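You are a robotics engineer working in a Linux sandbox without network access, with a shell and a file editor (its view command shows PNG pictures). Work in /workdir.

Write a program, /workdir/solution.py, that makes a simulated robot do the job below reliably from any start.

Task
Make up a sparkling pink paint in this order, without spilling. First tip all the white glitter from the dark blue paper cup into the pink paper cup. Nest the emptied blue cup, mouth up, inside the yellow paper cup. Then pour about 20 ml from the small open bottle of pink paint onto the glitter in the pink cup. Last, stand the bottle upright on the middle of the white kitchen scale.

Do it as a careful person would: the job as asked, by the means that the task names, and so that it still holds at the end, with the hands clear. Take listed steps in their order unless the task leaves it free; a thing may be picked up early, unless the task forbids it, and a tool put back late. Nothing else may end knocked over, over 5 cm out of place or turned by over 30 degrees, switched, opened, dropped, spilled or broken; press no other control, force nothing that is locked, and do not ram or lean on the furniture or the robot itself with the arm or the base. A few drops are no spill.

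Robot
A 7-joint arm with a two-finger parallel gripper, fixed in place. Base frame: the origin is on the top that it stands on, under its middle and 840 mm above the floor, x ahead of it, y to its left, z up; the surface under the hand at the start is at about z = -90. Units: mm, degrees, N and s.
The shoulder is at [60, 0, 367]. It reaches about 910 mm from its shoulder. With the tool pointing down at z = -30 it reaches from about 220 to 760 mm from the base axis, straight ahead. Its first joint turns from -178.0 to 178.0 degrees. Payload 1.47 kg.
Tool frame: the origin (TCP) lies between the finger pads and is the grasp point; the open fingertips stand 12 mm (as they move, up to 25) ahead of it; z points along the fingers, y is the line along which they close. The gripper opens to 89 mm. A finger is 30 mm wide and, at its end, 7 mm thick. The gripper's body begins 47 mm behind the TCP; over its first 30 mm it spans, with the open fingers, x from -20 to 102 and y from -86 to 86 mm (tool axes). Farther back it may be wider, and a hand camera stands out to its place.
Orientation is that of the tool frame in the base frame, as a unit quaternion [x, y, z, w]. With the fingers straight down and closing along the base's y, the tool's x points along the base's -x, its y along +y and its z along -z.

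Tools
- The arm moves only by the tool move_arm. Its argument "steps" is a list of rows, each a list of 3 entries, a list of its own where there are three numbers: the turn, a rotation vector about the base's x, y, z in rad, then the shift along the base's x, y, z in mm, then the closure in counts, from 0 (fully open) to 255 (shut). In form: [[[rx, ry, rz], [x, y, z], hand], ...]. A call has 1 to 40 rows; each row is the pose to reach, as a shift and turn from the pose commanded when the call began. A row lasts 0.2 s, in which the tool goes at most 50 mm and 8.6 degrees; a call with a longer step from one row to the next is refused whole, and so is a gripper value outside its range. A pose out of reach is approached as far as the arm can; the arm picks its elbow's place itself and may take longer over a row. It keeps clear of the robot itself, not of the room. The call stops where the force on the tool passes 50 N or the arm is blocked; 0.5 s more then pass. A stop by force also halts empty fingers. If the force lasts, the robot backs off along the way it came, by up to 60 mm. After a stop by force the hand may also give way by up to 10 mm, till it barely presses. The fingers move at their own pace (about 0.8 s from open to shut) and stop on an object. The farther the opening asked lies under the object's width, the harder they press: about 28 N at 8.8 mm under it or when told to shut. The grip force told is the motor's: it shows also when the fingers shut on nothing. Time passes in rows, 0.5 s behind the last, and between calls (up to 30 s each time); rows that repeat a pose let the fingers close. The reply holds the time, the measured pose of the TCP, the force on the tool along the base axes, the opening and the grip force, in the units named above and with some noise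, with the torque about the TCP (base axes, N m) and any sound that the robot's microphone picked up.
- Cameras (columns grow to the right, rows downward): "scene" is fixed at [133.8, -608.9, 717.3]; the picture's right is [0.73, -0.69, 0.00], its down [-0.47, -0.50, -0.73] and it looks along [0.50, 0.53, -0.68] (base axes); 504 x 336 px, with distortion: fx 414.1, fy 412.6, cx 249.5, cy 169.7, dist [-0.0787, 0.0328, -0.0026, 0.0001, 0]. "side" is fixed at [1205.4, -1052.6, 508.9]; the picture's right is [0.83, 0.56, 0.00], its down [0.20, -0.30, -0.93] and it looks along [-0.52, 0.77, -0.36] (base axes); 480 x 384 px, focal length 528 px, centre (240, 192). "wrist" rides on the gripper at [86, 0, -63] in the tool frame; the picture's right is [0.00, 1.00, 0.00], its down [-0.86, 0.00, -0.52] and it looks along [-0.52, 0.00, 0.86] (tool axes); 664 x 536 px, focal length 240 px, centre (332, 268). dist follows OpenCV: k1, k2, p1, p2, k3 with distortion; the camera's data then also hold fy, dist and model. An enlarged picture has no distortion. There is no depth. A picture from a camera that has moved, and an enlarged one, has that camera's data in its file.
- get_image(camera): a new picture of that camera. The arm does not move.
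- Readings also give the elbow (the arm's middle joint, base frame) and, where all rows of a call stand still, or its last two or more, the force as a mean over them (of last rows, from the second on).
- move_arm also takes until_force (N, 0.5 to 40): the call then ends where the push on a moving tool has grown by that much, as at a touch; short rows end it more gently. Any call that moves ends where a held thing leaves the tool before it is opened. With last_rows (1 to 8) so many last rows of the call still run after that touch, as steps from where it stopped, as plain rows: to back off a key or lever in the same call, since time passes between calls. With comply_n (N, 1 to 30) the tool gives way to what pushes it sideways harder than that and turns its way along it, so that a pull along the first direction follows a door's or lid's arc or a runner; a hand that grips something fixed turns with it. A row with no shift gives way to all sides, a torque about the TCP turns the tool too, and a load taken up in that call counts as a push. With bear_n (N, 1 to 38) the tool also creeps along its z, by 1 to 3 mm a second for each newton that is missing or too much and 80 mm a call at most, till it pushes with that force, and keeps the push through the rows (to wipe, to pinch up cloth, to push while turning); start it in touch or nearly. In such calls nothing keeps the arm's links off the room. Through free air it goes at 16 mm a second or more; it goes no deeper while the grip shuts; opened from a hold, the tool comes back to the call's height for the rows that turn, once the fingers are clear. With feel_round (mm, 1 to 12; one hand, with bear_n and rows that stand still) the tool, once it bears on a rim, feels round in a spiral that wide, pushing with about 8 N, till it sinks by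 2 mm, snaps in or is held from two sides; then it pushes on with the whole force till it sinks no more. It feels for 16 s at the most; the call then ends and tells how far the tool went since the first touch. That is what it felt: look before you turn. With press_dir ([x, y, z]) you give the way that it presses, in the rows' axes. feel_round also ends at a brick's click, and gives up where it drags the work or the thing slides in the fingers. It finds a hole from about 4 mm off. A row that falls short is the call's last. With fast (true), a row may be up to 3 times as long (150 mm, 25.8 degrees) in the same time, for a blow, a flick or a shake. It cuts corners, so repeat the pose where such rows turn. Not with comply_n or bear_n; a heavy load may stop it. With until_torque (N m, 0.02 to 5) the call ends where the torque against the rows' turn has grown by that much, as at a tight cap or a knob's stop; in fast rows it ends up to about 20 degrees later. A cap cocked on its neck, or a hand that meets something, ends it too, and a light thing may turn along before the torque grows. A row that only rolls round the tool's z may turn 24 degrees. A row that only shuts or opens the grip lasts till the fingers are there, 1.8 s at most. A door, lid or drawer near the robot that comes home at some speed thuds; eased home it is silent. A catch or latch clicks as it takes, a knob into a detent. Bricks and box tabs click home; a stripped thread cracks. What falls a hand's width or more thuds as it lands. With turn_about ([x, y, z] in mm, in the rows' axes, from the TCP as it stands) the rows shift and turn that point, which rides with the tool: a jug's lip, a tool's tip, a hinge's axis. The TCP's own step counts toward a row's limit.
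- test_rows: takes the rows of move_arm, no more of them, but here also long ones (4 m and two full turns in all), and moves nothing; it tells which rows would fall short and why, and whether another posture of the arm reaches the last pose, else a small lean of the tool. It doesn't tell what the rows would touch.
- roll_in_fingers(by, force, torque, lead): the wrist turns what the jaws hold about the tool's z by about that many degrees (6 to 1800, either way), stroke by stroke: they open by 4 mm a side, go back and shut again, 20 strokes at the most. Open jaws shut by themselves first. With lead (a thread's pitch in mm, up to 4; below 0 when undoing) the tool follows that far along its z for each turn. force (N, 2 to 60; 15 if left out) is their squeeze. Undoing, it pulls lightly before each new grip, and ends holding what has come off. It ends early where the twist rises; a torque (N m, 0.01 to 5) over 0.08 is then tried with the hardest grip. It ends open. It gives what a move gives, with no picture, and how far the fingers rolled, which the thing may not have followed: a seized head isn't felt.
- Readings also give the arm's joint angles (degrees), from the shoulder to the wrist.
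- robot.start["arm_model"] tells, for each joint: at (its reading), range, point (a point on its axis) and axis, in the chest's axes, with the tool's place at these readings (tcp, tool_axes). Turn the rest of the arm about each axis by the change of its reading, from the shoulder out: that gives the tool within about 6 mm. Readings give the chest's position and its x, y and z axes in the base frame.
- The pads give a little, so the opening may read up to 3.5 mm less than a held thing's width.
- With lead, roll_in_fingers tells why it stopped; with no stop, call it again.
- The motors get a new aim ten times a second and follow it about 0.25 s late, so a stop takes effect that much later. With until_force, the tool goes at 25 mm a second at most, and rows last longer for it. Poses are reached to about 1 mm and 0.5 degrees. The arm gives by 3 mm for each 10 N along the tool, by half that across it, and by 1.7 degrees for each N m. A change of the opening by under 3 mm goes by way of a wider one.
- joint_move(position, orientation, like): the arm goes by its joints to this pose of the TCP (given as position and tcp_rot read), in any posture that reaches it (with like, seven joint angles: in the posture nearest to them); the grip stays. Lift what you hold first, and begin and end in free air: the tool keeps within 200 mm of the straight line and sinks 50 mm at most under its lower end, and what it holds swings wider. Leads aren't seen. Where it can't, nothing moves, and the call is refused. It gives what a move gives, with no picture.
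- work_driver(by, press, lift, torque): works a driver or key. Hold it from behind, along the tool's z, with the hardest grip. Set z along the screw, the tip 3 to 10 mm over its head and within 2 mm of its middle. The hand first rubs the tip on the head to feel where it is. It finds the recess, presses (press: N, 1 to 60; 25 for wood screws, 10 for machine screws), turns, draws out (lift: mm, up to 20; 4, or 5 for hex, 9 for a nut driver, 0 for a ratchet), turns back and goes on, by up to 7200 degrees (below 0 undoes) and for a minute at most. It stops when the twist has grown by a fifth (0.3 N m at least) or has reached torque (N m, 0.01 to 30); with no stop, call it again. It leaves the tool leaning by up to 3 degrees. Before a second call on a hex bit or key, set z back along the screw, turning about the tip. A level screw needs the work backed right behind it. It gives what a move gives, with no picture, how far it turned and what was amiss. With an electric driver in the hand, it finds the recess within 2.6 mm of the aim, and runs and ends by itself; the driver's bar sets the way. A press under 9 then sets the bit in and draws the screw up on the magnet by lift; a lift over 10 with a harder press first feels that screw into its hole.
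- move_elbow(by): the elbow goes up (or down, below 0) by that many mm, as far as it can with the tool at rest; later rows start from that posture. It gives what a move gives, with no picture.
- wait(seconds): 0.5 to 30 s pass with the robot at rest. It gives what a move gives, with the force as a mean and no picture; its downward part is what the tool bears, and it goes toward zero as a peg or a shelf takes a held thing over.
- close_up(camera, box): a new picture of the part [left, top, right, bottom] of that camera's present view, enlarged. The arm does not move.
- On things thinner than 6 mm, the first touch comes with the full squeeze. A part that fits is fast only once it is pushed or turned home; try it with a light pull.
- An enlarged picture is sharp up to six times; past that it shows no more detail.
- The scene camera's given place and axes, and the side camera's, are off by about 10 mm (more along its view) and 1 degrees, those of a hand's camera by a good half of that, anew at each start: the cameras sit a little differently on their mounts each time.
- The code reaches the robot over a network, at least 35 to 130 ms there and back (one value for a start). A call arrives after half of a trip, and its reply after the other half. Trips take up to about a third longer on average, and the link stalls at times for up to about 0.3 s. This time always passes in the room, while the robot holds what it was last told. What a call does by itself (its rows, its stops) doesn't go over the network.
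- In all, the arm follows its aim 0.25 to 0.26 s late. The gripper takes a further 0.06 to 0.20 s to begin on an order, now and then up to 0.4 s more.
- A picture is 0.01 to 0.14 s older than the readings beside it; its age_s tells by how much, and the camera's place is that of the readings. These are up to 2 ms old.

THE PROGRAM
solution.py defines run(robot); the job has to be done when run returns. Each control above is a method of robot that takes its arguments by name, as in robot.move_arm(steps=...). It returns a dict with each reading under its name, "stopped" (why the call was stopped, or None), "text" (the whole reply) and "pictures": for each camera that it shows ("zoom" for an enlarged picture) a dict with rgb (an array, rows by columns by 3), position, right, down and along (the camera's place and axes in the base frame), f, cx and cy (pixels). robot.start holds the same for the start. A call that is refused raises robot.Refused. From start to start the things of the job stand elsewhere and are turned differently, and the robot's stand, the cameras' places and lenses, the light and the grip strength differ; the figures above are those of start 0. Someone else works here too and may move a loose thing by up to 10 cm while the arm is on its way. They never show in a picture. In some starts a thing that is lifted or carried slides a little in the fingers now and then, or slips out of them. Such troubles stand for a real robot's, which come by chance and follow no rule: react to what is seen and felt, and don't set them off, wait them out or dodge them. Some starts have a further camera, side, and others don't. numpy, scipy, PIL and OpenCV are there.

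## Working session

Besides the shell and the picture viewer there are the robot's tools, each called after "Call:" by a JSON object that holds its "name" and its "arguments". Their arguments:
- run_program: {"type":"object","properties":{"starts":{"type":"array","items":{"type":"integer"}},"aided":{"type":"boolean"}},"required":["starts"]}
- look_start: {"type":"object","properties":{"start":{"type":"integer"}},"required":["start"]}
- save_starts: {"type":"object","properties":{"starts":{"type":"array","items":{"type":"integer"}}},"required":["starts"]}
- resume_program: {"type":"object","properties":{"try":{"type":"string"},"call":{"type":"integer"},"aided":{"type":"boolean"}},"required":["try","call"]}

Start 0 reads:
t: 0.0
position: [451.9, -99.9, 342.5]
tcp_rot: [0.0, 1.0, 0.0, 0.0]
wrist_force: [-1.0, 0.0, -0.5]
moment: [0.02, 0.03, 0.01]
grip_width: 88.6
grasp_force: 0.1
joint angles: [-48.6, -15.4, 31.5, 127.9, 8.8, 65.6, 158.3]
elbow: [58.7, 43.2, 660.4]
chest position: [0.2, 0.0, 367.0]
chest axes: [[1.0, 0.0, 0.0], [0.0, 1.0, 0.0], [0.0, 0.0, 1.0]]
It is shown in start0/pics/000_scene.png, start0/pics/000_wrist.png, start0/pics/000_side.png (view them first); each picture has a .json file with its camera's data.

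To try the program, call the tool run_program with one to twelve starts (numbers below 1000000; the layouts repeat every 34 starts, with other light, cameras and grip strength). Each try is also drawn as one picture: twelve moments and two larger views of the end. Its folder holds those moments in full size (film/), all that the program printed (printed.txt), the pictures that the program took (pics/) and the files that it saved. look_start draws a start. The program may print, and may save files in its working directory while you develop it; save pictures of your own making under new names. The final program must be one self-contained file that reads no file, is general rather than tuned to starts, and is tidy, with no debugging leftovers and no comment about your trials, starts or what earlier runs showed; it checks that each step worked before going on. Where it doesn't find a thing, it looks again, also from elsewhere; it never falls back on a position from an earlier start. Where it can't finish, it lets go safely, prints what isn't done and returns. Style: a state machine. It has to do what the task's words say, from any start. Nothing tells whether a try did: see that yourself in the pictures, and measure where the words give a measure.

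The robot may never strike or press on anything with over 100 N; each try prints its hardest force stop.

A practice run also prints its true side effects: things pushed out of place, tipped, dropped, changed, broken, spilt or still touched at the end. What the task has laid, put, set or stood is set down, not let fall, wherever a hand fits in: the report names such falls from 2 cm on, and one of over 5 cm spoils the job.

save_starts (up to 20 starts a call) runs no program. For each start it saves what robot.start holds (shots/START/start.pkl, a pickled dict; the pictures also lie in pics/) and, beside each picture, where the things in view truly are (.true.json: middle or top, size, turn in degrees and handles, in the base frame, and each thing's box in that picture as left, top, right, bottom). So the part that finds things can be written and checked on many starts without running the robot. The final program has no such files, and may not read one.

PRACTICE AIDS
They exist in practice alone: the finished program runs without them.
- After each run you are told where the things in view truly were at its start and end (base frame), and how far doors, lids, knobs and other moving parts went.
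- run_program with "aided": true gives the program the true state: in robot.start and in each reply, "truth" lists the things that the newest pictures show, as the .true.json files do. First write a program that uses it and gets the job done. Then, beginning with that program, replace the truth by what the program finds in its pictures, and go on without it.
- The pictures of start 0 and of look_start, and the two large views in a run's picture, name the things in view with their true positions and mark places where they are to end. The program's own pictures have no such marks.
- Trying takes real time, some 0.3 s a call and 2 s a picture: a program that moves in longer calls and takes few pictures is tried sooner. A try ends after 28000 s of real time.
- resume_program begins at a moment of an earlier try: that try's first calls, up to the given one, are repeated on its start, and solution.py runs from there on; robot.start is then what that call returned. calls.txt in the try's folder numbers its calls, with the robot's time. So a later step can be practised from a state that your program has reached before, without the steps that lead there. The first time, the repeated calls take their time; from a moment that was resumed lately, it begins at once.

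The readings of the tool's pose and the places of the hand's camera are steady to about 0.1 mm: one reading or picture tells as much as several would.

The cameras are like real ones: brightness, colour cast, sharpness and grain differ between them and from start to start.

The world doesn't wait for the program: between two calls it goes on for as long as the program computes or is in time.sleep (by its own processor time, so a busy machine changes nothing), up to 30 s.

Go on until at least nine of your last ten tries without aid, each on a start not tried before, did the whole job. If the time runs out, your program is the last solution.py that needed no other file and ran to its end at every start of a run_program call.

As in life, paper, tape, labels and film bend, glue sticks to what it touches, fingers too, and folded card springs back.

```bash
cd /workdir; ls -laR . | head -50; cat start0/pics/*.json; nproc; free -g; python3 -c "import numpy, scipy, cv2, PIL; print(numpy.__version__, scipy.__version__, cv2.__version__, PIL.__version__)"; python3 --version; pip list 2>/dev/null
```

```text
.:
total 16
drwxr-xr-x  4 agent agent 4096 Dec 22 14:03 .
drwxr-xr-x 22 root  root  4096 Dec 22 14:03 ..
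drwxr-xr-x  2 agent agent 4096 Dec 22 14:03 pics
drwxr-xr-x  3 agent agent 4096 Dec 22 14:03 start0

./pics:
total 8
drwxr-xr-x 2 agent agent 4096 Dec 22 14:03 .
drwxr-xr-x 4 agent agent 4096 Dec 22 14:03 ..

./start0:
total 12
drwxr-xr-x 3 agent agent 4096 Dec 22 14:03 .
drwxr-xr-x 4 agent agent 4096 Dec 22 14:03 ..
drwxr-xr-x 2 agent agent 4096 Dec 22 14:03 pics

./start0/pics:
total 960
drwxr-xr-x 2 agent agent   4096 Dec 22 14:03 .
drwxr-xr-x 3 agent agent   4096 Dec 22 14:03 ..
-rw-r--r-- 1 agent agent    272 Jan  1  1970 000_scene.json
-rw-r--r-- 1 agent agent 233032 Jan  1  1970 000_scene.png
-rw-r--r-- 1 agent agent    196 Jan  1  1970 000_side.json
-rw-r--r-- 1 agent agent 254471 Jan  1  1970 000_side.png
-rw-r--r-- 1 agent agent    192 Jan  1  1970 000_wrist.json
-rw-r--r-- 1 agent agent 467146 Jan  1  1970 000_wrist.png
{"position": [133.8, -608.9, 717.3], "right": [0.7278, -0.6858, 0.0], "down": [-0.4693, -0.4981, -0.7291], "along": [0.5, 0.5307, -0.6844], "f": 414.1, "cx": 249.5, "cy": 169.7, "fy": 412.6, "dist": [-0.0787, 0.0328, -0.0026, 0.0001, 0], "model": "radial", "age_s": 0.103}{"position": [1205.4, -1052.6, 508.9], "right": [0.8283, 0.5602, 0.0], "down": [0.2015, -0.2979, -0.9331], "along": [-0.5227, 0.7729, -0.3596], "f": 527.5, "cx": 240.0, "cy": 192.0, "age_s": 0.09}{"position": [365.6, -99.2, 405.7], "right": [0.0005, 1.0, 0.0009], "down": [0.8564, -0.0009, 0.5164], "along": [0.5164, 0.0005, -0.8564], "f": 240.4, "cx": 332.0, "cy": 268.0, "age_s": 0.042}2
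               total        used        free      shared  buff/cache   available
Mem:               3           0           3           0           0           3
Swap:              0           0           0
2.3.5 1.16.1 4.12.0 12.3.0
Python 3.13.15
```

View /workdir/start0/pics/000_scene.png

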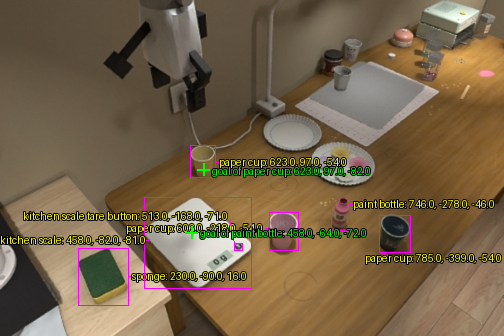

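View /workdir/start0/pics/000_wrist.png

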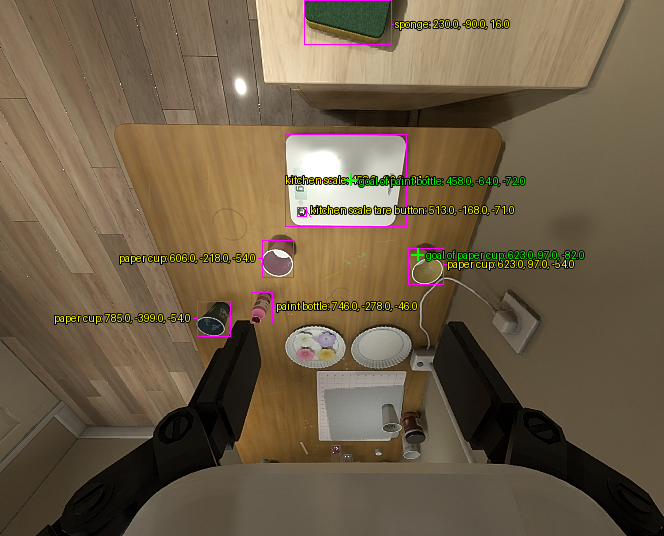

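View /workdir/start0/pics/000_side.png

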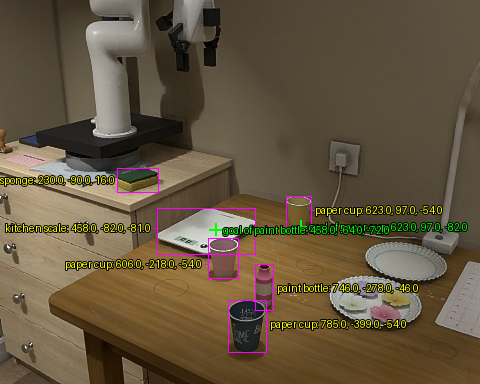

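Call:
{"name": "save_starts", "arguments": {"starts": [0,1,2,3,4,5,6,7,8,9,10,11,12,13,14,15,16,17,18,19]}}

```text
shots/0: start.pkl, pics/000_scene.true.json, pics/000_wrist.true.json, pics/000_side.true.json
shots/1: start.pkl, pics/000_scene.true.json, pics/000_wrist.true.json, pics/000_side.true.json
shots/2: start.pkl, pics/000_scene.true.json, pics/000_wrist.true.json, pics/000_side.true.json
shots/3: start.pkl, pics/000_scene.true.json, pics/000_wrist.true.json, pics/000_side.true.json
shots/4: start.pkl, pics/000_scene.true.json, pics/000_wrist.true.json, pics/000_side.true.json
shots/5: start.pkl, pics/000_scene.true.json, pics/000_wrist.true.json, pics/000_side.true.json
shots/6: start.pkl, pics/000_scene.true.json, pics/000_wrist.true.json, pics/000_side.true.json
shots/7: start.pkl, pics/000_scene.true.json, pics/000_wrist.true.json, pics/000_side.true.json
shots/8: start.pkl, pics/000_scene.true.json, pics/000_wrist.true.json, pics/000_side.true.json
shots/9: start.pkl, pics/000_scene.true.json, pics/000_wrist.true.json, pics/000_side.true.json
shots/10: start.pkl, pics/000_scene.true.json, pics/000_wrist.true.json, pics/000_side.true.json
shots/11: start.pkl, pics/000_scene.true.json, pics/000_wrist.true.json, pics/000_side.true.json
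shots/12: start.pkl, pics/000_scene.true.json, pics/000_wrist.true.json, pics/000_side.true.json
shots/13: start.pkl, pics/000_scene.true.json, pics/000_wrist.true.json, pics/000_side.true.json
shots/14: start.pkl, pics/000_scene.true.json, pics/000_wrist.true.json, pics/000_side.true.json
shots/15: start.pkl, pics/000_scene.true.json, pics/000_wrist.true.json, pics/000_side.true.json
shots/16: start.pkl, pics/000_scene.true.json, pics/000_wrist.true.json, pics/000_side.true.json
shots/17: start.pkl, pics/000_scene.true.json, pics/000_wrist.true.json, pics/000_side.true.json
shots/18: start.pkl, pics/000_scene.true.json, pics/000_wrist.true.json, pics/000_side.true.json
shots/19: start.pkl, pics/000_scene.true.json, pics/000_wrist.true.json, pics/000_side.true.json
```

```bash
cd /workdir; ls -R shots/0; cat shots/0/pics/000_wrist.true.json; echo; python3 -c "
import pickle
d=pickle.load(open('shots/0/start.pkl','rb'))
for k,v in d.items():
    if k=='pictures':
        for c,p in v.items(): print(c,{a:(b if a!='rgb' else b.shape) for a,b in p.items()})
    else: print(k,':',v)
"
```

```text
shots/0:
pics
start.pkl

shots/0/pics:
000_scene.json
000_scene.png
000_scene.true.json
000_side.json
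000_side.png
000_side.true.json
000_wrist.json
000_wrist.png
000_wrist.true.json
{"time_s": 0.0, "things": [{"name": "paper cup", "centre": [785.0, -399.0, -54.0], "size": [61.0, 61.0, 71.0], "yaw": -55.0, "tilt": 0, "foot_top_z": [-90.0, -19.0], "box": [197, 301, 230, 336]}, {"name": "paper cup", "centre": [606.0, -218.0, -54.0], "size": [61.0, 61.0, 71.0], "yaw": 152.0, "tilt": 0, "foot_top_z": [-90.0, -19.0], "box": [262, 240, 293, 277]}, {"name": "paper cup", "centre": [623.0, 97.0, -54.0], "size": [61.0, 61.0, 71.0], "yaw": 125.0, "tilt": 0, "foot_top_z": [-90.0, -19.0], "box": [408, 248, 443, 284]}, {"name": "paint bottle", "centre": [746.0, -278.0, -46.0], "size": [34.0, 34.0, 88.0], "yaw": 176.0, "tilt": 0, "foot_top_z": [-90.0, -2.0], "box": [251, 292, 272, 323]}, {"name": "kitchen scale pan", "top": [458.0, -64.0, -72.0], "size": [146.0, 140.0], "yaw": 0.0}, {"name": "sponge", "centre": [230.0, -90.0, 16.0], "corners": [[208.0, -41.0, 3.0], [193.0, -129.0, 3.0], [252.0, -139.0, 17.0], [267.0, -51.0, 29.0]], "top_z": 32.0, "box": [304, 0, 391, 44]}, {"name": "kitchen scale", "centre": [458.0, -82.0, -81.0], "size": [170.0, 220.0, 18.0], "yaw": 0.0, "tilt": 0, "foot_top_z": [-90.0, -72.0], "box": [285, 134, 406, 226]}, {"name": "kitchen scale tare button", "centre": [513.0, -168.0, -71.0], "handles": [[513.0, -168.0, -69.0]], "moves": "slides", "axis": [0.0, 0.0, -1.0], "now": -0.0, "shut_open": [0.0, 2.0], "box": [297, 207, 306, 216]}]}
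stopped : None
text : t: 0.0
position: [451.9, -99.9, 342.5]
tcp_rot: [0.0, 1.0, 0.0, 0.0]
wrist_force: [-1.0, 0.0, -0.5]
moment: [0.02, 0.03, 0.01]
grip_width: 88.6
grasp_force: 0.1
joint angles: [-48.6, -15.4, 31.5, 127.9, 8.8, 65.6, 158.3]
elbow: [58.7, 43.2, 660.4]
chest position: [0.2, 0.0, 367.0]
chest axes: [[1.0, 0.0, 0.0], [0.0, 1.0, 0.0], [0.0, 0.0, 1.0]]
t : 0.0
position : [451.9, -99.9, 342.5]
tcp_rot : [0.0, 1.0, 0.0, 0.0]
wrist_force : [-1.0, 0.0, -0.5]
moment : [0.02, 0.03, 0.01]
grip_width : 88.6
grasp_force : 0.1
joint angles : [-48.6, -15.4, 31.5, 127.9, 8.8, 65.6, 158.3]
elbow : [58.7, 43.2, 660.4]
chest position : [0.2, 0.0, 367.0]
chest axes : [[1.0, 0.0, 0.0], [0.0, 1.0, 0.0], [0.0, 0.0, 1.0]]
scene {'position': array([ 133.8, -608.9,  717.3]), 'right': array([ 0.7278, -0.6858,  0.    ]), 'down': array([-0.4693, -0.4981, -0.7291]), 'along': array([ 0.5   ,  0.5307, -0.6844]), 'f': 414.1, 'cx': 249.5, 'cy': 169.7, 'fy': 412.6, 'dist': array([-0.0787,  0.0328, -0.0026,  0.0001,  0.    ]), 'model': 'radial', 'age_s': 0.103, 'rgb': (336, 504, 3)}
wrist {'position': array([365.6, -99.2, 405.7]), 'right': array([5.e-04, 1.e+00, 9.e-04]), 'down': array([ 0.8564, -0.0009,  0.5164]), 'along': array([ 5.164e-01,  5.000e-04, -8.564e-01]), 'f': 240.4, 'cx': 332.0, 'cy': 268.0, 'age_s': 0.042, 'rgb': (536, 664, 3)}
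side {'position': array([ 1205.4, -1052.6,   508.9]), 'right': array([0.8283, 0.5602, 0.    ]), 'down': array([ 0.2015, -0.2979, -0.9331]), 'along': array([-0.5227,  0.7729, -0.3596]), 'f': 527.5, 'cx': 240.0, 'cy': 192.0, 'age_s': 0.09, 'rgb': (384, 480, 3)}
arm_model : {'at': [-48.64, -15.4, 31.53, 127.89, 8.77, 65.57, 158.32], 'range': [[-175.0, 175.0], [-116.0, 118.0], [-175.0, 175.0], [-3.0, 181.0], [-175.0, 175.0], [-95.0, 178.0], [-175.0, 175.0]], 'point': [[60.0, 0.0, 0.0], [60.0, 0.0, 0.0], [8.6, 58.4, 282.5], [57.7, 44.1, 294.4], [381.3, -71.8, 222.5], [381.3, -71.8, 222.5], [451.9, -99.9, 125.5]], 'axis': [[0.0, 0.0, 1.0], [0.7505, 0.6608, 0.0], [-0.1754, 0.1993, 0.9641], [0.3065, 0.9417, -0.1388], [0.8461, -0.3364, -0.4136], [0.3694, 0.9293, -0.0001], [-0.0001, -0.0001, -1.0]], 'slides': [False, False, False, False, False, False, False], 'tcp': [451.9, -99.9, -24.3], 'tool_axes': [[-1.0, 0.0, 0.0001], [0.0, 1.0, 0.0], [-0.0001, -0.0001, -1.0]]}
```

Call:
{"name": "save_starts", "arguments": {"starts": [20,21,22,23]}}

```text
shots/20: start.pkl, pics/000_scene.true.json, pics/000_wrist.true.json, pics/000_side.true.json
shots/21: start.pkl, pics/000_scene.true.json, pics/000_wrist.true.json, pics/000_side.true.json
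shots/22: start.pkl, pics/000_scene.true.json, pics/000_wrist.true.json, pics/000_side.true.json
shots/23: start.pkl, pics/000_scene.true.json, pics/000_wrist.true.json, pics/000_side.true.json
```

```bash
cd /workdir; mkdir -p tools view; cat > tools/overview.py <<'E'
import pickle, json, numpy as np
from PIL import Image, ImageDraw
for s in range(24):
    d=pickle.load(open(f'shots/{s}/start.pkl','rb'))
    th={}
    allt=[]
    for c in d['pictures']:
        for t in json.load(open(f'shots/{s}/pics/000_{c}.true.json'))['things']:
            key=(t['name'],tuple(t.get('centre',t.get('top'))))
            th.setdefault(key,[t,[]])[1].append(c[:2])
    print('START',s,d['position'],d['tcp_rot'],d['joint angles'],list(d['pictures']), d['chest position'], d['pictures']['wrist']['f'],d['pictures']['wrist']['rgb'].shape)
    for k,(t,c) in th.items():
        print('   ',k[0],k[1],t.get('size'),t.get('yaw'),t.get('foot_top_z'),''.join(c))
E
python3 tools/overview.py
```

```text
START 0 [451.9, -99.9, 342.5] [0.0, 1.0, 0.0, 0.0] [-48.6, -15.4, 31.5, 127.9, 8.8, 65.6, 158.3] ['scene', 'wrist', 'side'] [0.2, 0.0, 367.0] 240.4 (536, 664, 3)
    paper cup (785.0, -399.0, -54.0) [61.0, 61.0, 71.0] -55.0 [-90.0, -19.0] scwrsi
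    paper cup (606.0, -218.0, -54.0) [61.0, 61.0, 71.0] 152.0 [-90.0, -19.0] scwrsi
    paper cup (623.0, 97.0, -54.0) [61.0, 61.0, 71.0] 125.0 [-90.0, -19.0] scwrsi
    paint bottle (746.0, -278.0, -46.0) [34.0, 34.0, 88.0] 176.0 [-90.0, -2.0] scwrsi
    kitchen scale pan (458.0, -64.0, -72.0) [146.0, 140.0] 0.0 None scwrsi
    sponge (230.0, -90.0, 16.0) None None None scwrsi
    kitchen scale (458.0, -82.0, -81.0) [170.0, 220.0, 18.0] 0.0 [-90.0, -72.0] scwrsi
    kitchen scale tare button (513.0, -168.0, -71.0) None None None scwrsi
START 1 [99.6, -375.1, 354.8] [0.0, 1.0, 0.0, 0.0] [-89.5, -18.9, 4.9, 131.4, 1.7, 67.5, 94.4] ['scene', 'wrist', 'side'] [0.0, 0.0, 367.0] 240.4 (536, 664, 3)
    paper cup (222.0, -492.0, -54.0) [61.0, 61.0, 71.0] 34.0 [-90.0, -19.0] scwrsi
    paper cup (441.0, -531.0, -54.0) [61.0, 61.0, 71.0] 73.0 [-90.0, -19.0] scwrsi
    paper cup (581.0, -358.0, -54.0) [61.0, 61.0, 71.0] -58.0 [-90.0, -19.0] scwrsi
    paint bottle (61.0, -417.0, -46.0) [34.0, 34.0, 88.0] -71.0 [-90.0, -2.0] scwrsi
    kitchen scale pan (301.0, -276.0, -72.0) [146.0, 140.0] -45.0 None scwrsi
    sponge (134.0, -120.0, 16.0) None None None scwrsi
START 2 [449.1, 48.3, 357.5] [0.0, 1.0, 0.0, 0.001] [86.2, -43.9, -61.4, 125.7, -38.1, 81.3, -139.9] ['scene', 'wrist', 'side'] [0.1, -0.2, 367.0] 240.4 (536, 664, 3)
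    paper cup (688.0, -265.0, -54.0) [61.0, 61.0, 71.0] -70.0 [-90.0, -19.0] scwrsi
    paper cup (786.0, -124.0, -54.0) [61.0, 61.0, 71.0] -3.0 [-90.0, -19.0] scwrsi
    paper cup (622.0, -56.0, -54.0) [61.0, 61.0, 71.0] -117.0 [-90.0, -19.0] scwrsi
    paint bottle (551.0, -333.0, -46.0) [34.0, 34.0, 88.0] 130.0 [-90.0, -2.0] scwrsi
    kitchen scale pan (458.0, -124.0, -72.0) [146.0, 140.0] 0.0 None scwrsi
    sponge (230.0, -40.0, 16.0) None None None scwrsi
    lamp plug (680.0, 288.0, 70.0) [30.0, 36.0, 43.0] 0.0 [52.0, 88.0] scwrsi
START 3 [399.9, 216.7, 340.4] [0.0, 1.0, 0.0, 0.0] [53.0, -13.9, -18.9, 128.5, -4.9, 64.8, -143.3] ['scene', 'wrist', 'side'] [-0.1, 0.0, 367.0] 240.4 (536, 664, 3)
    paper cup (515.0, 448.0, -54.0) [61.0, 61.0, 71.0] 142.0 [-90.0, -19.0] scwrsi
    paper cup (596.0, 364.0, -54.0) [61.0, 61.0, 71.0] -62.0 [-90.0, -19.0] scwrsi
    paper cup (364.0, 476.0, -54.0) [61.0, 61.0, 71.0] -155.0 [-90.0, -19.0] scwrsi
    paint bottle (685.0, 290.0, -46.0) [34.0, 34.0, 88.0] -126.0 [-90.0, -2.0] scwrsi
    kitchen scale pan (402.0, 307.0, -72.0) [146.0, 140.0] 45.0 None scwrsi
    sponge (156.0, 99.0, 16.0) None None None scwrsi
    kitchen scale (414.0, 294.0, -81.0) [170.0, 220.0, 18.0] 45.0 [-90.0, -72.0] scwrsi
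    kitchen scale tare button (514.0, 272.0, -71.0) None None None scwrsi
START 4 [527.7, -82.1, 252.0] [0.0, 1.0, 0.0, 0.0] [-85.8, 44.0, 88.4, 119.2, -48.3, 68.4, -155.5] ['scene', 'wrist', 'side'] [-0.0, -0.0, 366.9] 240.4 (536, 664, 3)
    paper cup (566.0, -281.0, -54.0) [61.0, 61.0, 71.0] -24.0 [-90.0, -19.0] scwrsi
    paper cup (584.0, -37.0, -54.0) [61.0, 61.0, 71.0] -65.0 [-90.0, -19.0] scwrsi
    paper cup (616.0, 73.0, -54.0) [61.0, 61.0, 71.0] -131.0 [-90.0, -19.0] scwrsi
    paint bottle (403.0, -394.0, -46.0) [34.0, 34.0, 88.0] -12.0 [-90.0, -2.0] scwrsi
    kitchen scale pan (408.0, -191.0, -72.0) [146.0, 140.0] 0.0 None scwrsi
    kitchen scale (408.0, -209.0, -81.0) [170.0, 220.0, 18.0] 0.0 [-90.0, -72.0] scwrsi
    lamp plug (630.0, 238.0, 70.0) [30.0, 36.0, 43.0] 0.0 [52.0, 88.0] scwrsi
    kitchen scale tare button (463.0, -295.0, -71.0) None None None scwrsi
    sponge (180.0, -90.0, 16.0) None None None scwrsi
    lamp cord (713.0, 175.0, -65.0) None None None scwrsi
START 5 [257.0, -386.5, 315.7] [0.0, 1.0, 0.0, 0.0] [-65.9, -6.0, 2.8, 125.5, 0.3, 60.5, 116.7] ['scene', 'wrist', 'side'] [0.0, -0.2, 367.0] 240.4 (536, 664, 3)
    paper cup (492.0, -372.0, -54.0) [61.0, 61.0, 71.0] -165.0 [-90.0, -19.0] scwrsi
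    paper cup (624.0, -118.0, -54.0) [61.0, 61.0, 71.0] 153.0 [-90.0, -19.0] scwrsi
    paper cup (716.0, -226.0, -54.0) [61.0, 61.0, 71.0] 17.0 [-90.0, -19.0] scwrsi
    paint bottle (766.0, -310.0, -46.0) [34.0, 34.0, 88.0] 119.0 [-90.0, -2.0] scwrsi
    kitchen scale pan (467.0, -117.0, -72.0) [146.0, 140.0] 0.0 None scwrsi
    sponge (180.0, -90.0, 16.0) None None None scwrsi
START 6 [271.3, -335.8, 348.5] [0.0, 1.0, 0.0, 0.0] [-63.9, -14.8, 5.5, 128.7, 1.5, 66.0, 120.8] ['scene', 'wrist', 'side'] [0.1, -0.1, 366.9] 240.4 (536, 664, 3)
    paper cup (723.0, -168.0, -54.0) [61.0, 61.0, 71.0] -56.0 [-90.0, -19.0] scwrsi
    paper cup (626.0, -12.0, -54.0) [61.0, 61.0, 71.0] 163.0 [-90.0, -19.0] scwrsi
    paper cup (620.0, 110.0, -54.0) [61.0, 61.0, 71.0] -134.0 [-90.0, -19.0] scwrsi
    paint bottle (609.0, -305.0, -46.0) [34.0, 34.0, 88.0] 27.0 [-90.0, -2.0] scwrsi
    kitchen scale pan (408.0, 28.0, -72.0) [146.0, 140.0] 0.0 None scwrsi
START 7 [445.7, 125.1, 313.4] [0.0, 1.0, 0.0, 0.0] [93.8, -33.0, -66.4, 129.5, -32.4, 68.6, -135.6] ['scene', 'wrist', 'side'] [0.1, -0.0, 367.0] 240.4 (536, 664, 3)
    paper cup (662.0, -464.0, -54.0) [61.0, 61.0, 71.0] 158.0 [-90.0, -19.0] scwrsi
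    paper cup (691.0, -260.0, -54.0) [61.0, 61.0, 71.0] -151.0 [-90.0, -19.0] scwrsi
    paper cup (673.0, 31.0, -54.0) [61.0, 61.0, 71.0] -171.0 [-90.0, -19.0] scwrsi
    paint bottle (328.0, -463.0, -46.0) [34.0, 34.0, 88.0] -14.0 [-90.0, -2.0] scwrsi
    kitchen scale pan (408.0, -213.0, -72.0) [146.0, 140.0] 0.0 None scwrsi
    lamp plug (630.0, 238.0, 70.0) [30.0, 36.0, 43.0] 0.0 [52.0, 88.0] scwrsi
START 8 [400.7, -231.5, 335.0] [0.0, 1.0, 0.0, 0.0] [-38.6, -11.2, 4.2, 127.6, 0.9, 63.6, 145.1] ['scene', 'wrist', 'side'] [-0.0, -0.2, 367.0] 240.4 (536, 664, 3)
    paper cup (598.0, -443.0, -54.0) [61.0, 61.0, 71.0] 148.0 [-90.0, -19.0] scwrsi
    paper cup (573.0, -191.0, -54.0) [61.0, 61.0, 71.0] -170.0 [-90.0, -19.0] scwrsi
    paper cup (436.0, 53.0, -54.0) [61.0, 61.0, 71.0] 31.0 [-90.0, -19.0] scwrsi
    paint bottle (366.0, -460.0, -46.0) [34.0, 34.0, 88.0] 57.0 [-90.0, -2.0] scwrsi
    kitchen scale pan (408.0, -177.0, -72.0) [146.0, 140.0] 0.0 None scwrsi
    sponge (180.0, -90.0, 16.0) None None None scwrsi
    kitchen scale tare button (463.0, -281.0, -71.0) None None None scwrsi
    kitchen scale (408.0, -195.0, -81.0) [170.0, 220.0, 18.0] 0.0 [-90.0, -72.0] scwrsi
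START 9 [541.5, -88.0, 278.3] [0.0, 1.0, 0.0, 0.0] [22.9, 8.0, -34.5, 117.3, 5.5, 56.2, 165.6] ['scene', 'wrist', 'side'] [-0.2, 0.2, 367.0] 240.4 (536, 664, 3)
    paper cup (812.0, -338.0, -54.0) [61.0, 61.0, 71.0] -123.0 [-90.0, -19.0] scwrsi
    paper cup (632.0, -32.0, -54.0) [61.0, 61.0, 71.0] -22.0 [-90.0, -19.0] scwrsi
    paper cup (482.0, 180.0, -54.0) [61.0, 61.0, 71.0] -64.0 [-90.0, -19.0] scwrsi
    paint bottle (464.0, -380.0, -46.0) [34.0, 34.0, 88.0] 117.0 [-90.0, -2.0] scwrsi
    kitchen scale pan (458.0, -54.0, -72.0) [146.0, 140.0] 0.0 None scwrsi
    kitchen scale tare button (513.0, -158.0, -71.0) None None None scwrsi
    kitchen scale (458.0, -72.0, -81.0) [170.0, 220.0, 18.0] 0.0 [-90.0, -72.0] scwrsi
    lamp plug (680.0, 238.0, 70.0) [30.0, 36.0, 43.0] 0.0 [52.0, 88.0] scwrsi
    sponge (230.0, -90.0, 16.0) None None None scwrsi
START 10 [453.0, 95.2, 269.1] [0.0, 1.0, 0.0, 0.0] [90.1, -28.1, -71.4, 134.3, -31.2, 59.4, -141.9] ['scene', 'wrist', 'side'] [-0.0, 0.0, 366.8] 240.4 (536, 664, 3)
    paper cup (789.0, -59.0, -54.0) [61.0, 61.0, 71.0] 19.0 [-90.0, -19.0] scwrsi
    paper cup (663.0, -146.0, -54.0) [61.0, 61.0, 71.0] 53.0 [-90.0, -19.0] scwrsi
    paper cup (572.0, 157.0, -54.0) [61.0, 61.0, 71.0] 134.0 [-90.0, -19.0] scwrsi
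    paint bottle (706.0, -321.0, -46.0) [34.0, 34.0, 88.0] 7.0 [-90.0, -2.0] scwrsi
    kitchen scale pan (458.0, -72.0, -72.0) [146.0, 140.0] 0.0 None scwrsi
    lamp plug (680.0, 238.0, 70.0) [30.0, 36.0, 43.0] 0.0 [52.0, 88.0] scwrsi
    sponge (230.0, -90.0, 16.0) None None None scwrsi
    kitchen scale (458.0, -90.0, -81.0) [170.0, 220.0, 18.0] 0.0 [-90.0, -72.0] scwrsi
    kitchen scale tare button (513.0, -176.0, -71.0) None None None scwrsi
START 11 [460.7, -45.0, 288.7] [0.0, 1.0, 0.0, 0.0] [-93.5, -50.8, 72.2, 130.4, 49.3, 76.8, 134.5] ['scene', 'wrist', 'side'] [-0.0, 0.1, 366.9] 240.4 (536, 664, 3)
    paper cup (786.0, 385.0, -54.0) [61.0, 61.0, 71.0] 98.0 [-90.0, -19.0] scwrsi
    paper cup (594.0, 529.0, -54.0) [61.0, 61.0, 71.0] -141.0 [-90.0, -19.0] scwrsi
    paper cup (389.0, 501.0, -54.0) [61.0, 61.0, 71.0] -22.0 [-90.0, -19.0] scwrsi
    paint bottle (733.0, 233.0, -46.0) [34.0, 34.0, 88.0] 156.0 [-90.0, -2.0] scwrsi
    kitchen scale pan (454.0, 194.0, -72.0) [146.0, 140.0] 45.0 None scwrsi
    sponge (191.0, 134.0, 16.0) None None None scwrsi
    kitchen scale tare button (566.0, 159.0, -71.0) None None None scwrsi
    kitchen scale (467.0, 181.0, -81.0) [170.0, 220.0, 18.0] 45.0 [-90.0, -72.0] scwrsi
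START 12 [158.8, 395.0, 327.0] [0.0, 1.0, 0.0, 0.0] [68.8, -11.8, 6.8, 129.4, 1.6, 62.3, -105.3] ['scene', 'wrist', 'side'] [-0.1, -0.1, 367.0] 240.4 (536, 664, 3)
    paper cup (695.0, 422.0, -54.0) [61.0, 61.0, 71.0] 130.0 [-90.0, -19.0] scwrsi
    paper cup (522.0, 394.0, -54.0) [61.0, 61.0, 71.0] 124.0 [-90.0, -19.0] scwrsi
    paper cup (299.0, 493.0, -54.0) [61.0, 61.0, 71.0] -158.0 [-90.0, -19.0] scwrsi
    paint bottle (600.0, 144.0, -46.0) [34.0, 34.0, 88.0] -147.0 [-90.0, -2.0] scwrsi
    kitchen scale pan (417.0, 231.0, -72.0) [146.0, 140.0] 45.0 None scwrsi
    lamp plug (278.0, 684.0, 70.0) [30.0, 36.0, 43.0] 45.0 [52.0, 88.0] scwrsi
    sponge (191.0, 134.0, 16.0) None None None scwrsi
START 13 [57.7, 378.1, 314.5] [0.0, 1.0, 0.0, 0.0] [83.7, -16.9, 6.2, 136.3, 2.1, 60.5, -91.4] ['scene', 'wrist', 'side'] [-0.0, -0.0, 367.0] 240.4 (536, 664, 3)
    paper cup (391.0, 728.0, -54.0) [61.0, 61.0, 71.0] -17.0 [-90.0, -19.0] scwrsi
    paper cup (243.0, 623.0, -54.0) [61.0, 61.0, 71.0] 142.0 [-90.0, -19.0] scwrsi
    paper cup (205.0, 758.0, -54.0) [61.0, 61.0, 71.0] 43.0 [-90.0, -19.0] scwrsi
    paint bottle (487.0, 667.0, -46.0) [34.0, 34.0, 88.0] -9.0 [-90.0, -2.0] scwrsi
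    kitchen scale pan (215.0, 458.0, -72.0) [146.0, 140.0] 90.0 None scwrsi
    sponge (90.0, 230.0, 16.0) None None None scwrsi
    kitchen scale (233.0, 458.0, -81.0) [170.0, 220.0, 18.0] 90.0 [-90.0, -72.0] scwrsi
START 14 [-117.8, 368.2, 332.5] [0.0, 1.0, 0.0, 0.0] [109.6, -11.8, 5.8, 128.5, 1.3, 63.2, -65.3] ['scene', 'wrist', 'side'] [-0.1, 0.0, 367.0] 240.4 (536, 664, 3)
    paper cup (345.0, 417.0, -54.0) [61.0, 61.0, 71.0] 60.0 [-90.0, -19.0] scwrsi
    paper cup (218.0, 636.0, -54.0) [61.0, 61.0, 71.0] -10.0 [-90.0, -19.0] scwrsi
    paper cup (18.0, 658.0, -54.0) [61.0, 61.0, 71.0] -64.0 [-90.0, -19.0] scwrsi
    paint bottle (398.0, 539.0, -46.0) [34.0, 34.0, 88.0] -44.0 [-90.0, -2.0] scwrsi
    kitchen scale pan (153.0, 408.0, -72.0) [146.0, 140.0] 90.0 None scwrsi
    lamp plug (-238.0, 630.0, 70.0) [30.0, 36.0, 43.0] 90.0 [52.0, 88.0] scwrsi
    sponge (90.0, 180.0, 16.0) None None None scwrsi
START 15 [-17.5, 466.2, 328.7] [0.0, 1.0, 0.0, 0.0] [94.0, 0.6, 5.4, 116.0, -0.1, 63.4, -80.6] ['scene', 'wrist', 'side'] [0.1, -0.0, 366.9] 240.4 (536, 664, 3)
    paper cup (392.0, 657.0, -54.0) [61.0, 61.0, 71.0] 115.0 [-90.0, -19.0] scwrsi
    paper cup (213.0, 608.0, -54.0) [61.0, 61.0, 71.0] 45.0 [-90.0, -19.0] scwrsi
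    paper cup (92.0, 594.0, -54.0) [61.0, 61.0, 71.0] -15.0 [-90.0, -19.0] scwrsi
    paint bottle (470.0, 448.0, -46.0) [34.0, 34.0, 88.0] -103.0 [-90.0, -2.0] scwrsi
    kitchen scale pan (254.0, 458.0, -72.0) [146.0, 140.0] 90.0 None scwrsi
    lamp plug (-238.0, 680.0, 70.0) [30.0, 36.0, 43.0] 90.0 [52.0, 88.0] scwrsi
    sponge (90.0, 230.0, 16.0) None None None scwrsi
START 16 [312.8, 235.3, 283.5] [0.0, 1.0, 0.0, 0.0] [41.0, -21.2, 1.9, 145.5, 0.8, 55.7, -137.7] ['scene', 'wrist', 'side'] [0.1, 0.1, 367.0] 240.4 (536, 664, 3)
    paper cup (768.0, -348.0, -54.0) [61.0, 61.0, 71.0] 53.0 [-90.0, -19.0] scwrsi
    paper cup (644.0, 69.0, -54.0) [61.0, 61.0, 71.0] -161.0 [-90.0, -19.0] scwrsi
    paper cup (559.0, 267.0, -54.0) [61.0, 61.0, 71.0] -70.0 [-90.0, -19.0] scwrsi
    paint bottle (391.0, -271.0, -46.0) [34.0, 34.0, 88.0] 176.0 [-90.0, -2.0] scwrsi
    kitchen scale pan (408.0, 15.0, -72.0) [146.0, 140.0] 0.0 None scwrsi
    sponge (180.0, 10.0, 16.0) None None None scwrsi
    lamp plug (630.0, 338.0, 70.0) [30.0, 36.0, 43.0] 0.0 [52.0, 88.0] scwrsi
    kitchen scale (408.0, -3.0, -81.0) [170.0, 220.0, 18.0] 0.0 [-90.0, -72.0] scwrsi
START 17 [477.8, 238.7, 263.4] [-0.001, 1.0, 0.0, 0.0] [7.1, 6.8, 23.3, 120.4, -3.3, 53.4, -147.8] ['scene', 'wrist', 'side'] [-0.2, 0.0, 366.9] 240.4 (536, 664, 3)
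    paper cup (315.0, 695.0, -54.0) [61.0, 61.0, 71.0] 17.0 [-90.0, -19.0] scwrsi
    paper cup (184.0, 665.0, -54.0) [61.0, 61.0, 71.0] 91.0 [-90.0, -19.0] scwrsi
    paper cup (164.0, 765.0, -54.0) [61.0, 61.0, 71.0] 80.0 [-90.0, -19.0] scwrsi
    paint bottle (413.0, 685.0, -46.0) [34.0, 34.0, 88.0] 50.0 [-90.0, -2.0] scwrsi
    kitchen scale pan (65.0, 458.0, -72.0) [146.0, 140.0] 90.0 None scwrsi
START 18 [444.5, 129.2, 334.4] [0.0, 1.0, 0.0, 0.0] [95.0, -35.1, -64.6, 126.9, -32.9, 72.9, -134.0] ['scene', 'wrist', 'side'] [-0.0, 0.0, 366.9] 240.4 (536, 664, 3)
    paper cup (730.0, -243.0, -54.0) [61.0, 61.0, 71.0] -71.0 [-90.0, -19.0] scwrsi
    paper cup (688.0, -40.0, -54.0) [61.0, 61.0, 71.0] 118.0 [-90.0, -19.0] scwrsi
    paper cup (541.0, 126.0, -54.0) [61.0, 61.0, 71.0] -45.0 [-90.0, -19.0] scwrsi
    paint bottle (579.0, -118.0, -46.0) [34.0, 34.0, 88.0] 122.0 [-90.0, -2.0] scwrsi
    kitchen scale pan (408.0, -47.0, -72.0) [146.0, 140.0] 0.0 None scwrsi
    lamp plug (630.0, 238.0, 70.0) [30.0, 36.0, 43.0] 0.0 [52.0, 88.0] scwrsi
START 19 [307.3, -423.4, 259.8] [0.0, 1.0, 0.0, 0.0] [-55.2, 8.2, -4.6, 118.6, 0.8, 53.2, 119.7] ['scene', 'wrist', 'side'] [0.2, -0.0, 367.2] 240.4 (536, 664, 3)
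    paper cup (656.0, -404.0, -54.0) [61.0, 61.0, 71.0] 42.0 [-90.0, -19.0] scwrsi
    paper cup (697.0, -148.0, -54.0) [61.0, 61.0, 71.0] -36.0 [-90.0, -19.0] scwrsi
    paper cup (655.0, 25.0, -54.0) [61.0, 61.0, 71.0] 30.0 [-90.0, -19.0] scwrsi
    paint bottle (759.0, -417.0, -46.0) [34.0, 34.0, 88.0] 128.0 [-90.0, -2.0] scwrsi
    kitchen scale pan (479.0, -117.0, -72.0) [146.0, 140.0] 0.0 None scwrsi
    sponge (180.0, -90.0, 16.0) None None None scwrsi
    kitchen scale tare button (534.0, -221.0, -71.0) None None None scwrsi
START 20 [221.1, -296.3, 337.4] [0.0, 1.0, 0.0, 0.0] [-66.5, -26.5, 4.4, 140.4, 2.2, 66.0, 116.6] ['scene', 'wrist', 'side'] [-0.0, 0.1, 366.9] 240.4 (536, 664, 3)
    paper cup (629.0, -485.0, -54.0) [61.0, 61.0, 71.0] -96.0 [-90.0, -19.0] scwrsi
    paper cup (760.0, -182.0, -54.0) [61.0, 61.0, 71.0] -56.0 [-90.0, -19.0] scwrsi
    paper cup (683.0, 48.0, -54.0) [61.0, 61.0, 71.0] 23.0 [-90.0, -19.0] scwrsi
    paint bottle (471.0, -377.0, -46.0) [34.0, 34.0, 88.0] 144.0 [-90.0, -2.0] scwrsi
    kitchen scale pan (458.0, -174.0, -72.0) [146.0, 140.0] 0.0 None scwrsi
    sponge (230.0, -90.0, 16.0) None None None scwrsi
START 21 [434.5, -295.9, 254.9] [0.0, 1.0, 0.0, 0.0] [-23.7, 6.5, -15.0, 121.9, 2.1, 51.8, 140.1] ['scene', 'wrist', 'side'] [0.1, 0.0, 367.0] 240.4 (536, 664, 3)
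    paper cup (302.0, -762.0, -54.0) [61.0, 61.0, 71.0] -64.0 [-90.0, -19.0] scwrsi
    paper cup (377.0, -494.0, -54.0) [61.0, 61.0, 71.0] 72.0 [-90.0, -19.0] scwrsi
    paper cup (592.0, -390.0, -54.0) [61.0, 61.0, 71.0] 126.0 [-90.0, -19.0] scwrsi
    paint bottle (270.0, -617.0, -46.0) [34.0, 34.0, 88.0] -152.0 [-90.0, -2.0] scwrsi
    kitchen scale pan (310.0, -334.0, -72.0) [146.0, 140.0] -45.0 None scwrsi
    lamp plug (684.0, -207.0, 70.0) [30.0, 36.0, 43.0] -45.0 [52.0, 88.0] scwrsi
    kitchen scale (298.0, -347.0, -81.0) [170.0, 220.0, 18.0] -45.0 [-90.0, -72.0] scwrsi
    kitchen scale tare button (276.0, -447.0, -71.0) None None None scwrsi
    lamp cord (699.0, -310.0, -65.0) None None None scwrsi
    sponge (134.0, -120.0, 16.0) None None None scwrsi
START 22 [484.4, -196.4, 257.1] [0.0, 1.0, 0.0, 0.002] [-16.9, 4.4, -8.1, 124.0, 0.9, 51.5, 154.5] ['scene', 'wrist', 'side'] [-0.0, -0.0, 367.2] 240.4 (536, 664, 3)
    paper cup (514.0, -388.0, -54.0) [61.0, 61.0, 71.0] -83.0 [-90.0, -19.0] scwrsi
    paper cup (750.0, -112.0, -54.0) [61.0, 61.0, 71.0] 127.0 [-90.0, -19.0] scwrsi
    paper cup (783.0, 92.0, -54.0) [61.0, 61.0, 71.0] -125.0 [-90.0, -19.0] scwrsi
    paint bottle (516.0, -287.0, -46.0) [34.0, 34.0, 88.0] 1.0 [-90.0, -2.0] scwrsi
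    kitchen scale pan (458.0, -123.0, -72.0) [146.0, 140.0] 0.0 None scwrsi
    kitchen scale tare button (513.0, -227.0, -71.0) None None None scwrsi
    kitchen scale (458.0, -141.0, -81.0) [170.0, 220.0, 18.0] 0.0 [-90.0, -72.0] scwrsi
    sponge (230.0, -40.0, 16.0) None None None scwrsi
START 23 [179.2, 332.4, 267.4] [0.0, 1.0, 0.0, 0.0] [63.6, -18.3, 6.6, 145.7, 2.6, 52.5, -111.8] ['scene', 'wrist', 'side'] [0.1, 0.1, 367.1] 240.4 (536, 664, 3)
    paper cup (736.0, 463.0, -54.0) [61.0, 61.0, 71.0] 164.0 [-90.0, -19.0] scwrsi
    paper cup (503.0, 433.0, -54.0) [61.0, 61.0, 71.0] -130.0 [-90.0, -19.0] scwrsi
    paper cup (414.0, 380.0, -54.0) [61.0, 61.0, 71.0] -99.0 [-90.0, -19.0] scwrsi
    paint bottle (414.0, 161.0, -46.0) [34.0, 34.0, 88.0] -161.0 [-90.0, -2.0] scwrsi
    kitchen scale pan (257.0, 320.0, -72.0) [146.0, 140.0] 45.0 None scwrsi
    sponge (120.0, 134.0, 16.0) None None None scwrsi
    kitchen scale (269.0, 308.0, -81.0) [170.0, 220.0, 18.0] 45.0 [-90.0, -72.0] scwrsi
    kitchen scale tare button (369.0, 286.0, -71.0) None None None scwrsi
    lamp plug (207.0, 684.0, 70.0) [30.0, 36.0, 43.0] 45.0 [52.0, 88.0] scwrsi
```

```bash
cd /workdir; cat > tools/mosaic.py <<'E'
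import pickle, numpy as np
from PIL import Image, ImageDraw
for cam in ['wrist','scene']:
  for g in range(4 if cam=='wrist' else 2):
    n=6 if cam=='wrist' else 12
    ims=[]
    for s in range(g*n,g*n+n):
        d=pickle.load(open(f'shots/{s}/start.pkl','rb'))
        im=Image.fromarray(d['pictures'][cam]['rgb']); ImageDraw.Draw(im).text((5,5),str(s),fill=(255,255,0)); ims.append(im)
    w=max(i.width for i in ims);h=max(i.height for i in ims)
    M=Image.new('RGB',(w*3,h*(n//3)))
    for i,im in enumerate(ims): M.paste(im,((i%3)*w,(i//3)*h))
    M.save(f'view/m_{cam}{g}.png')
E
python3 tools/mosaic.py
```

```text
(no output)
```

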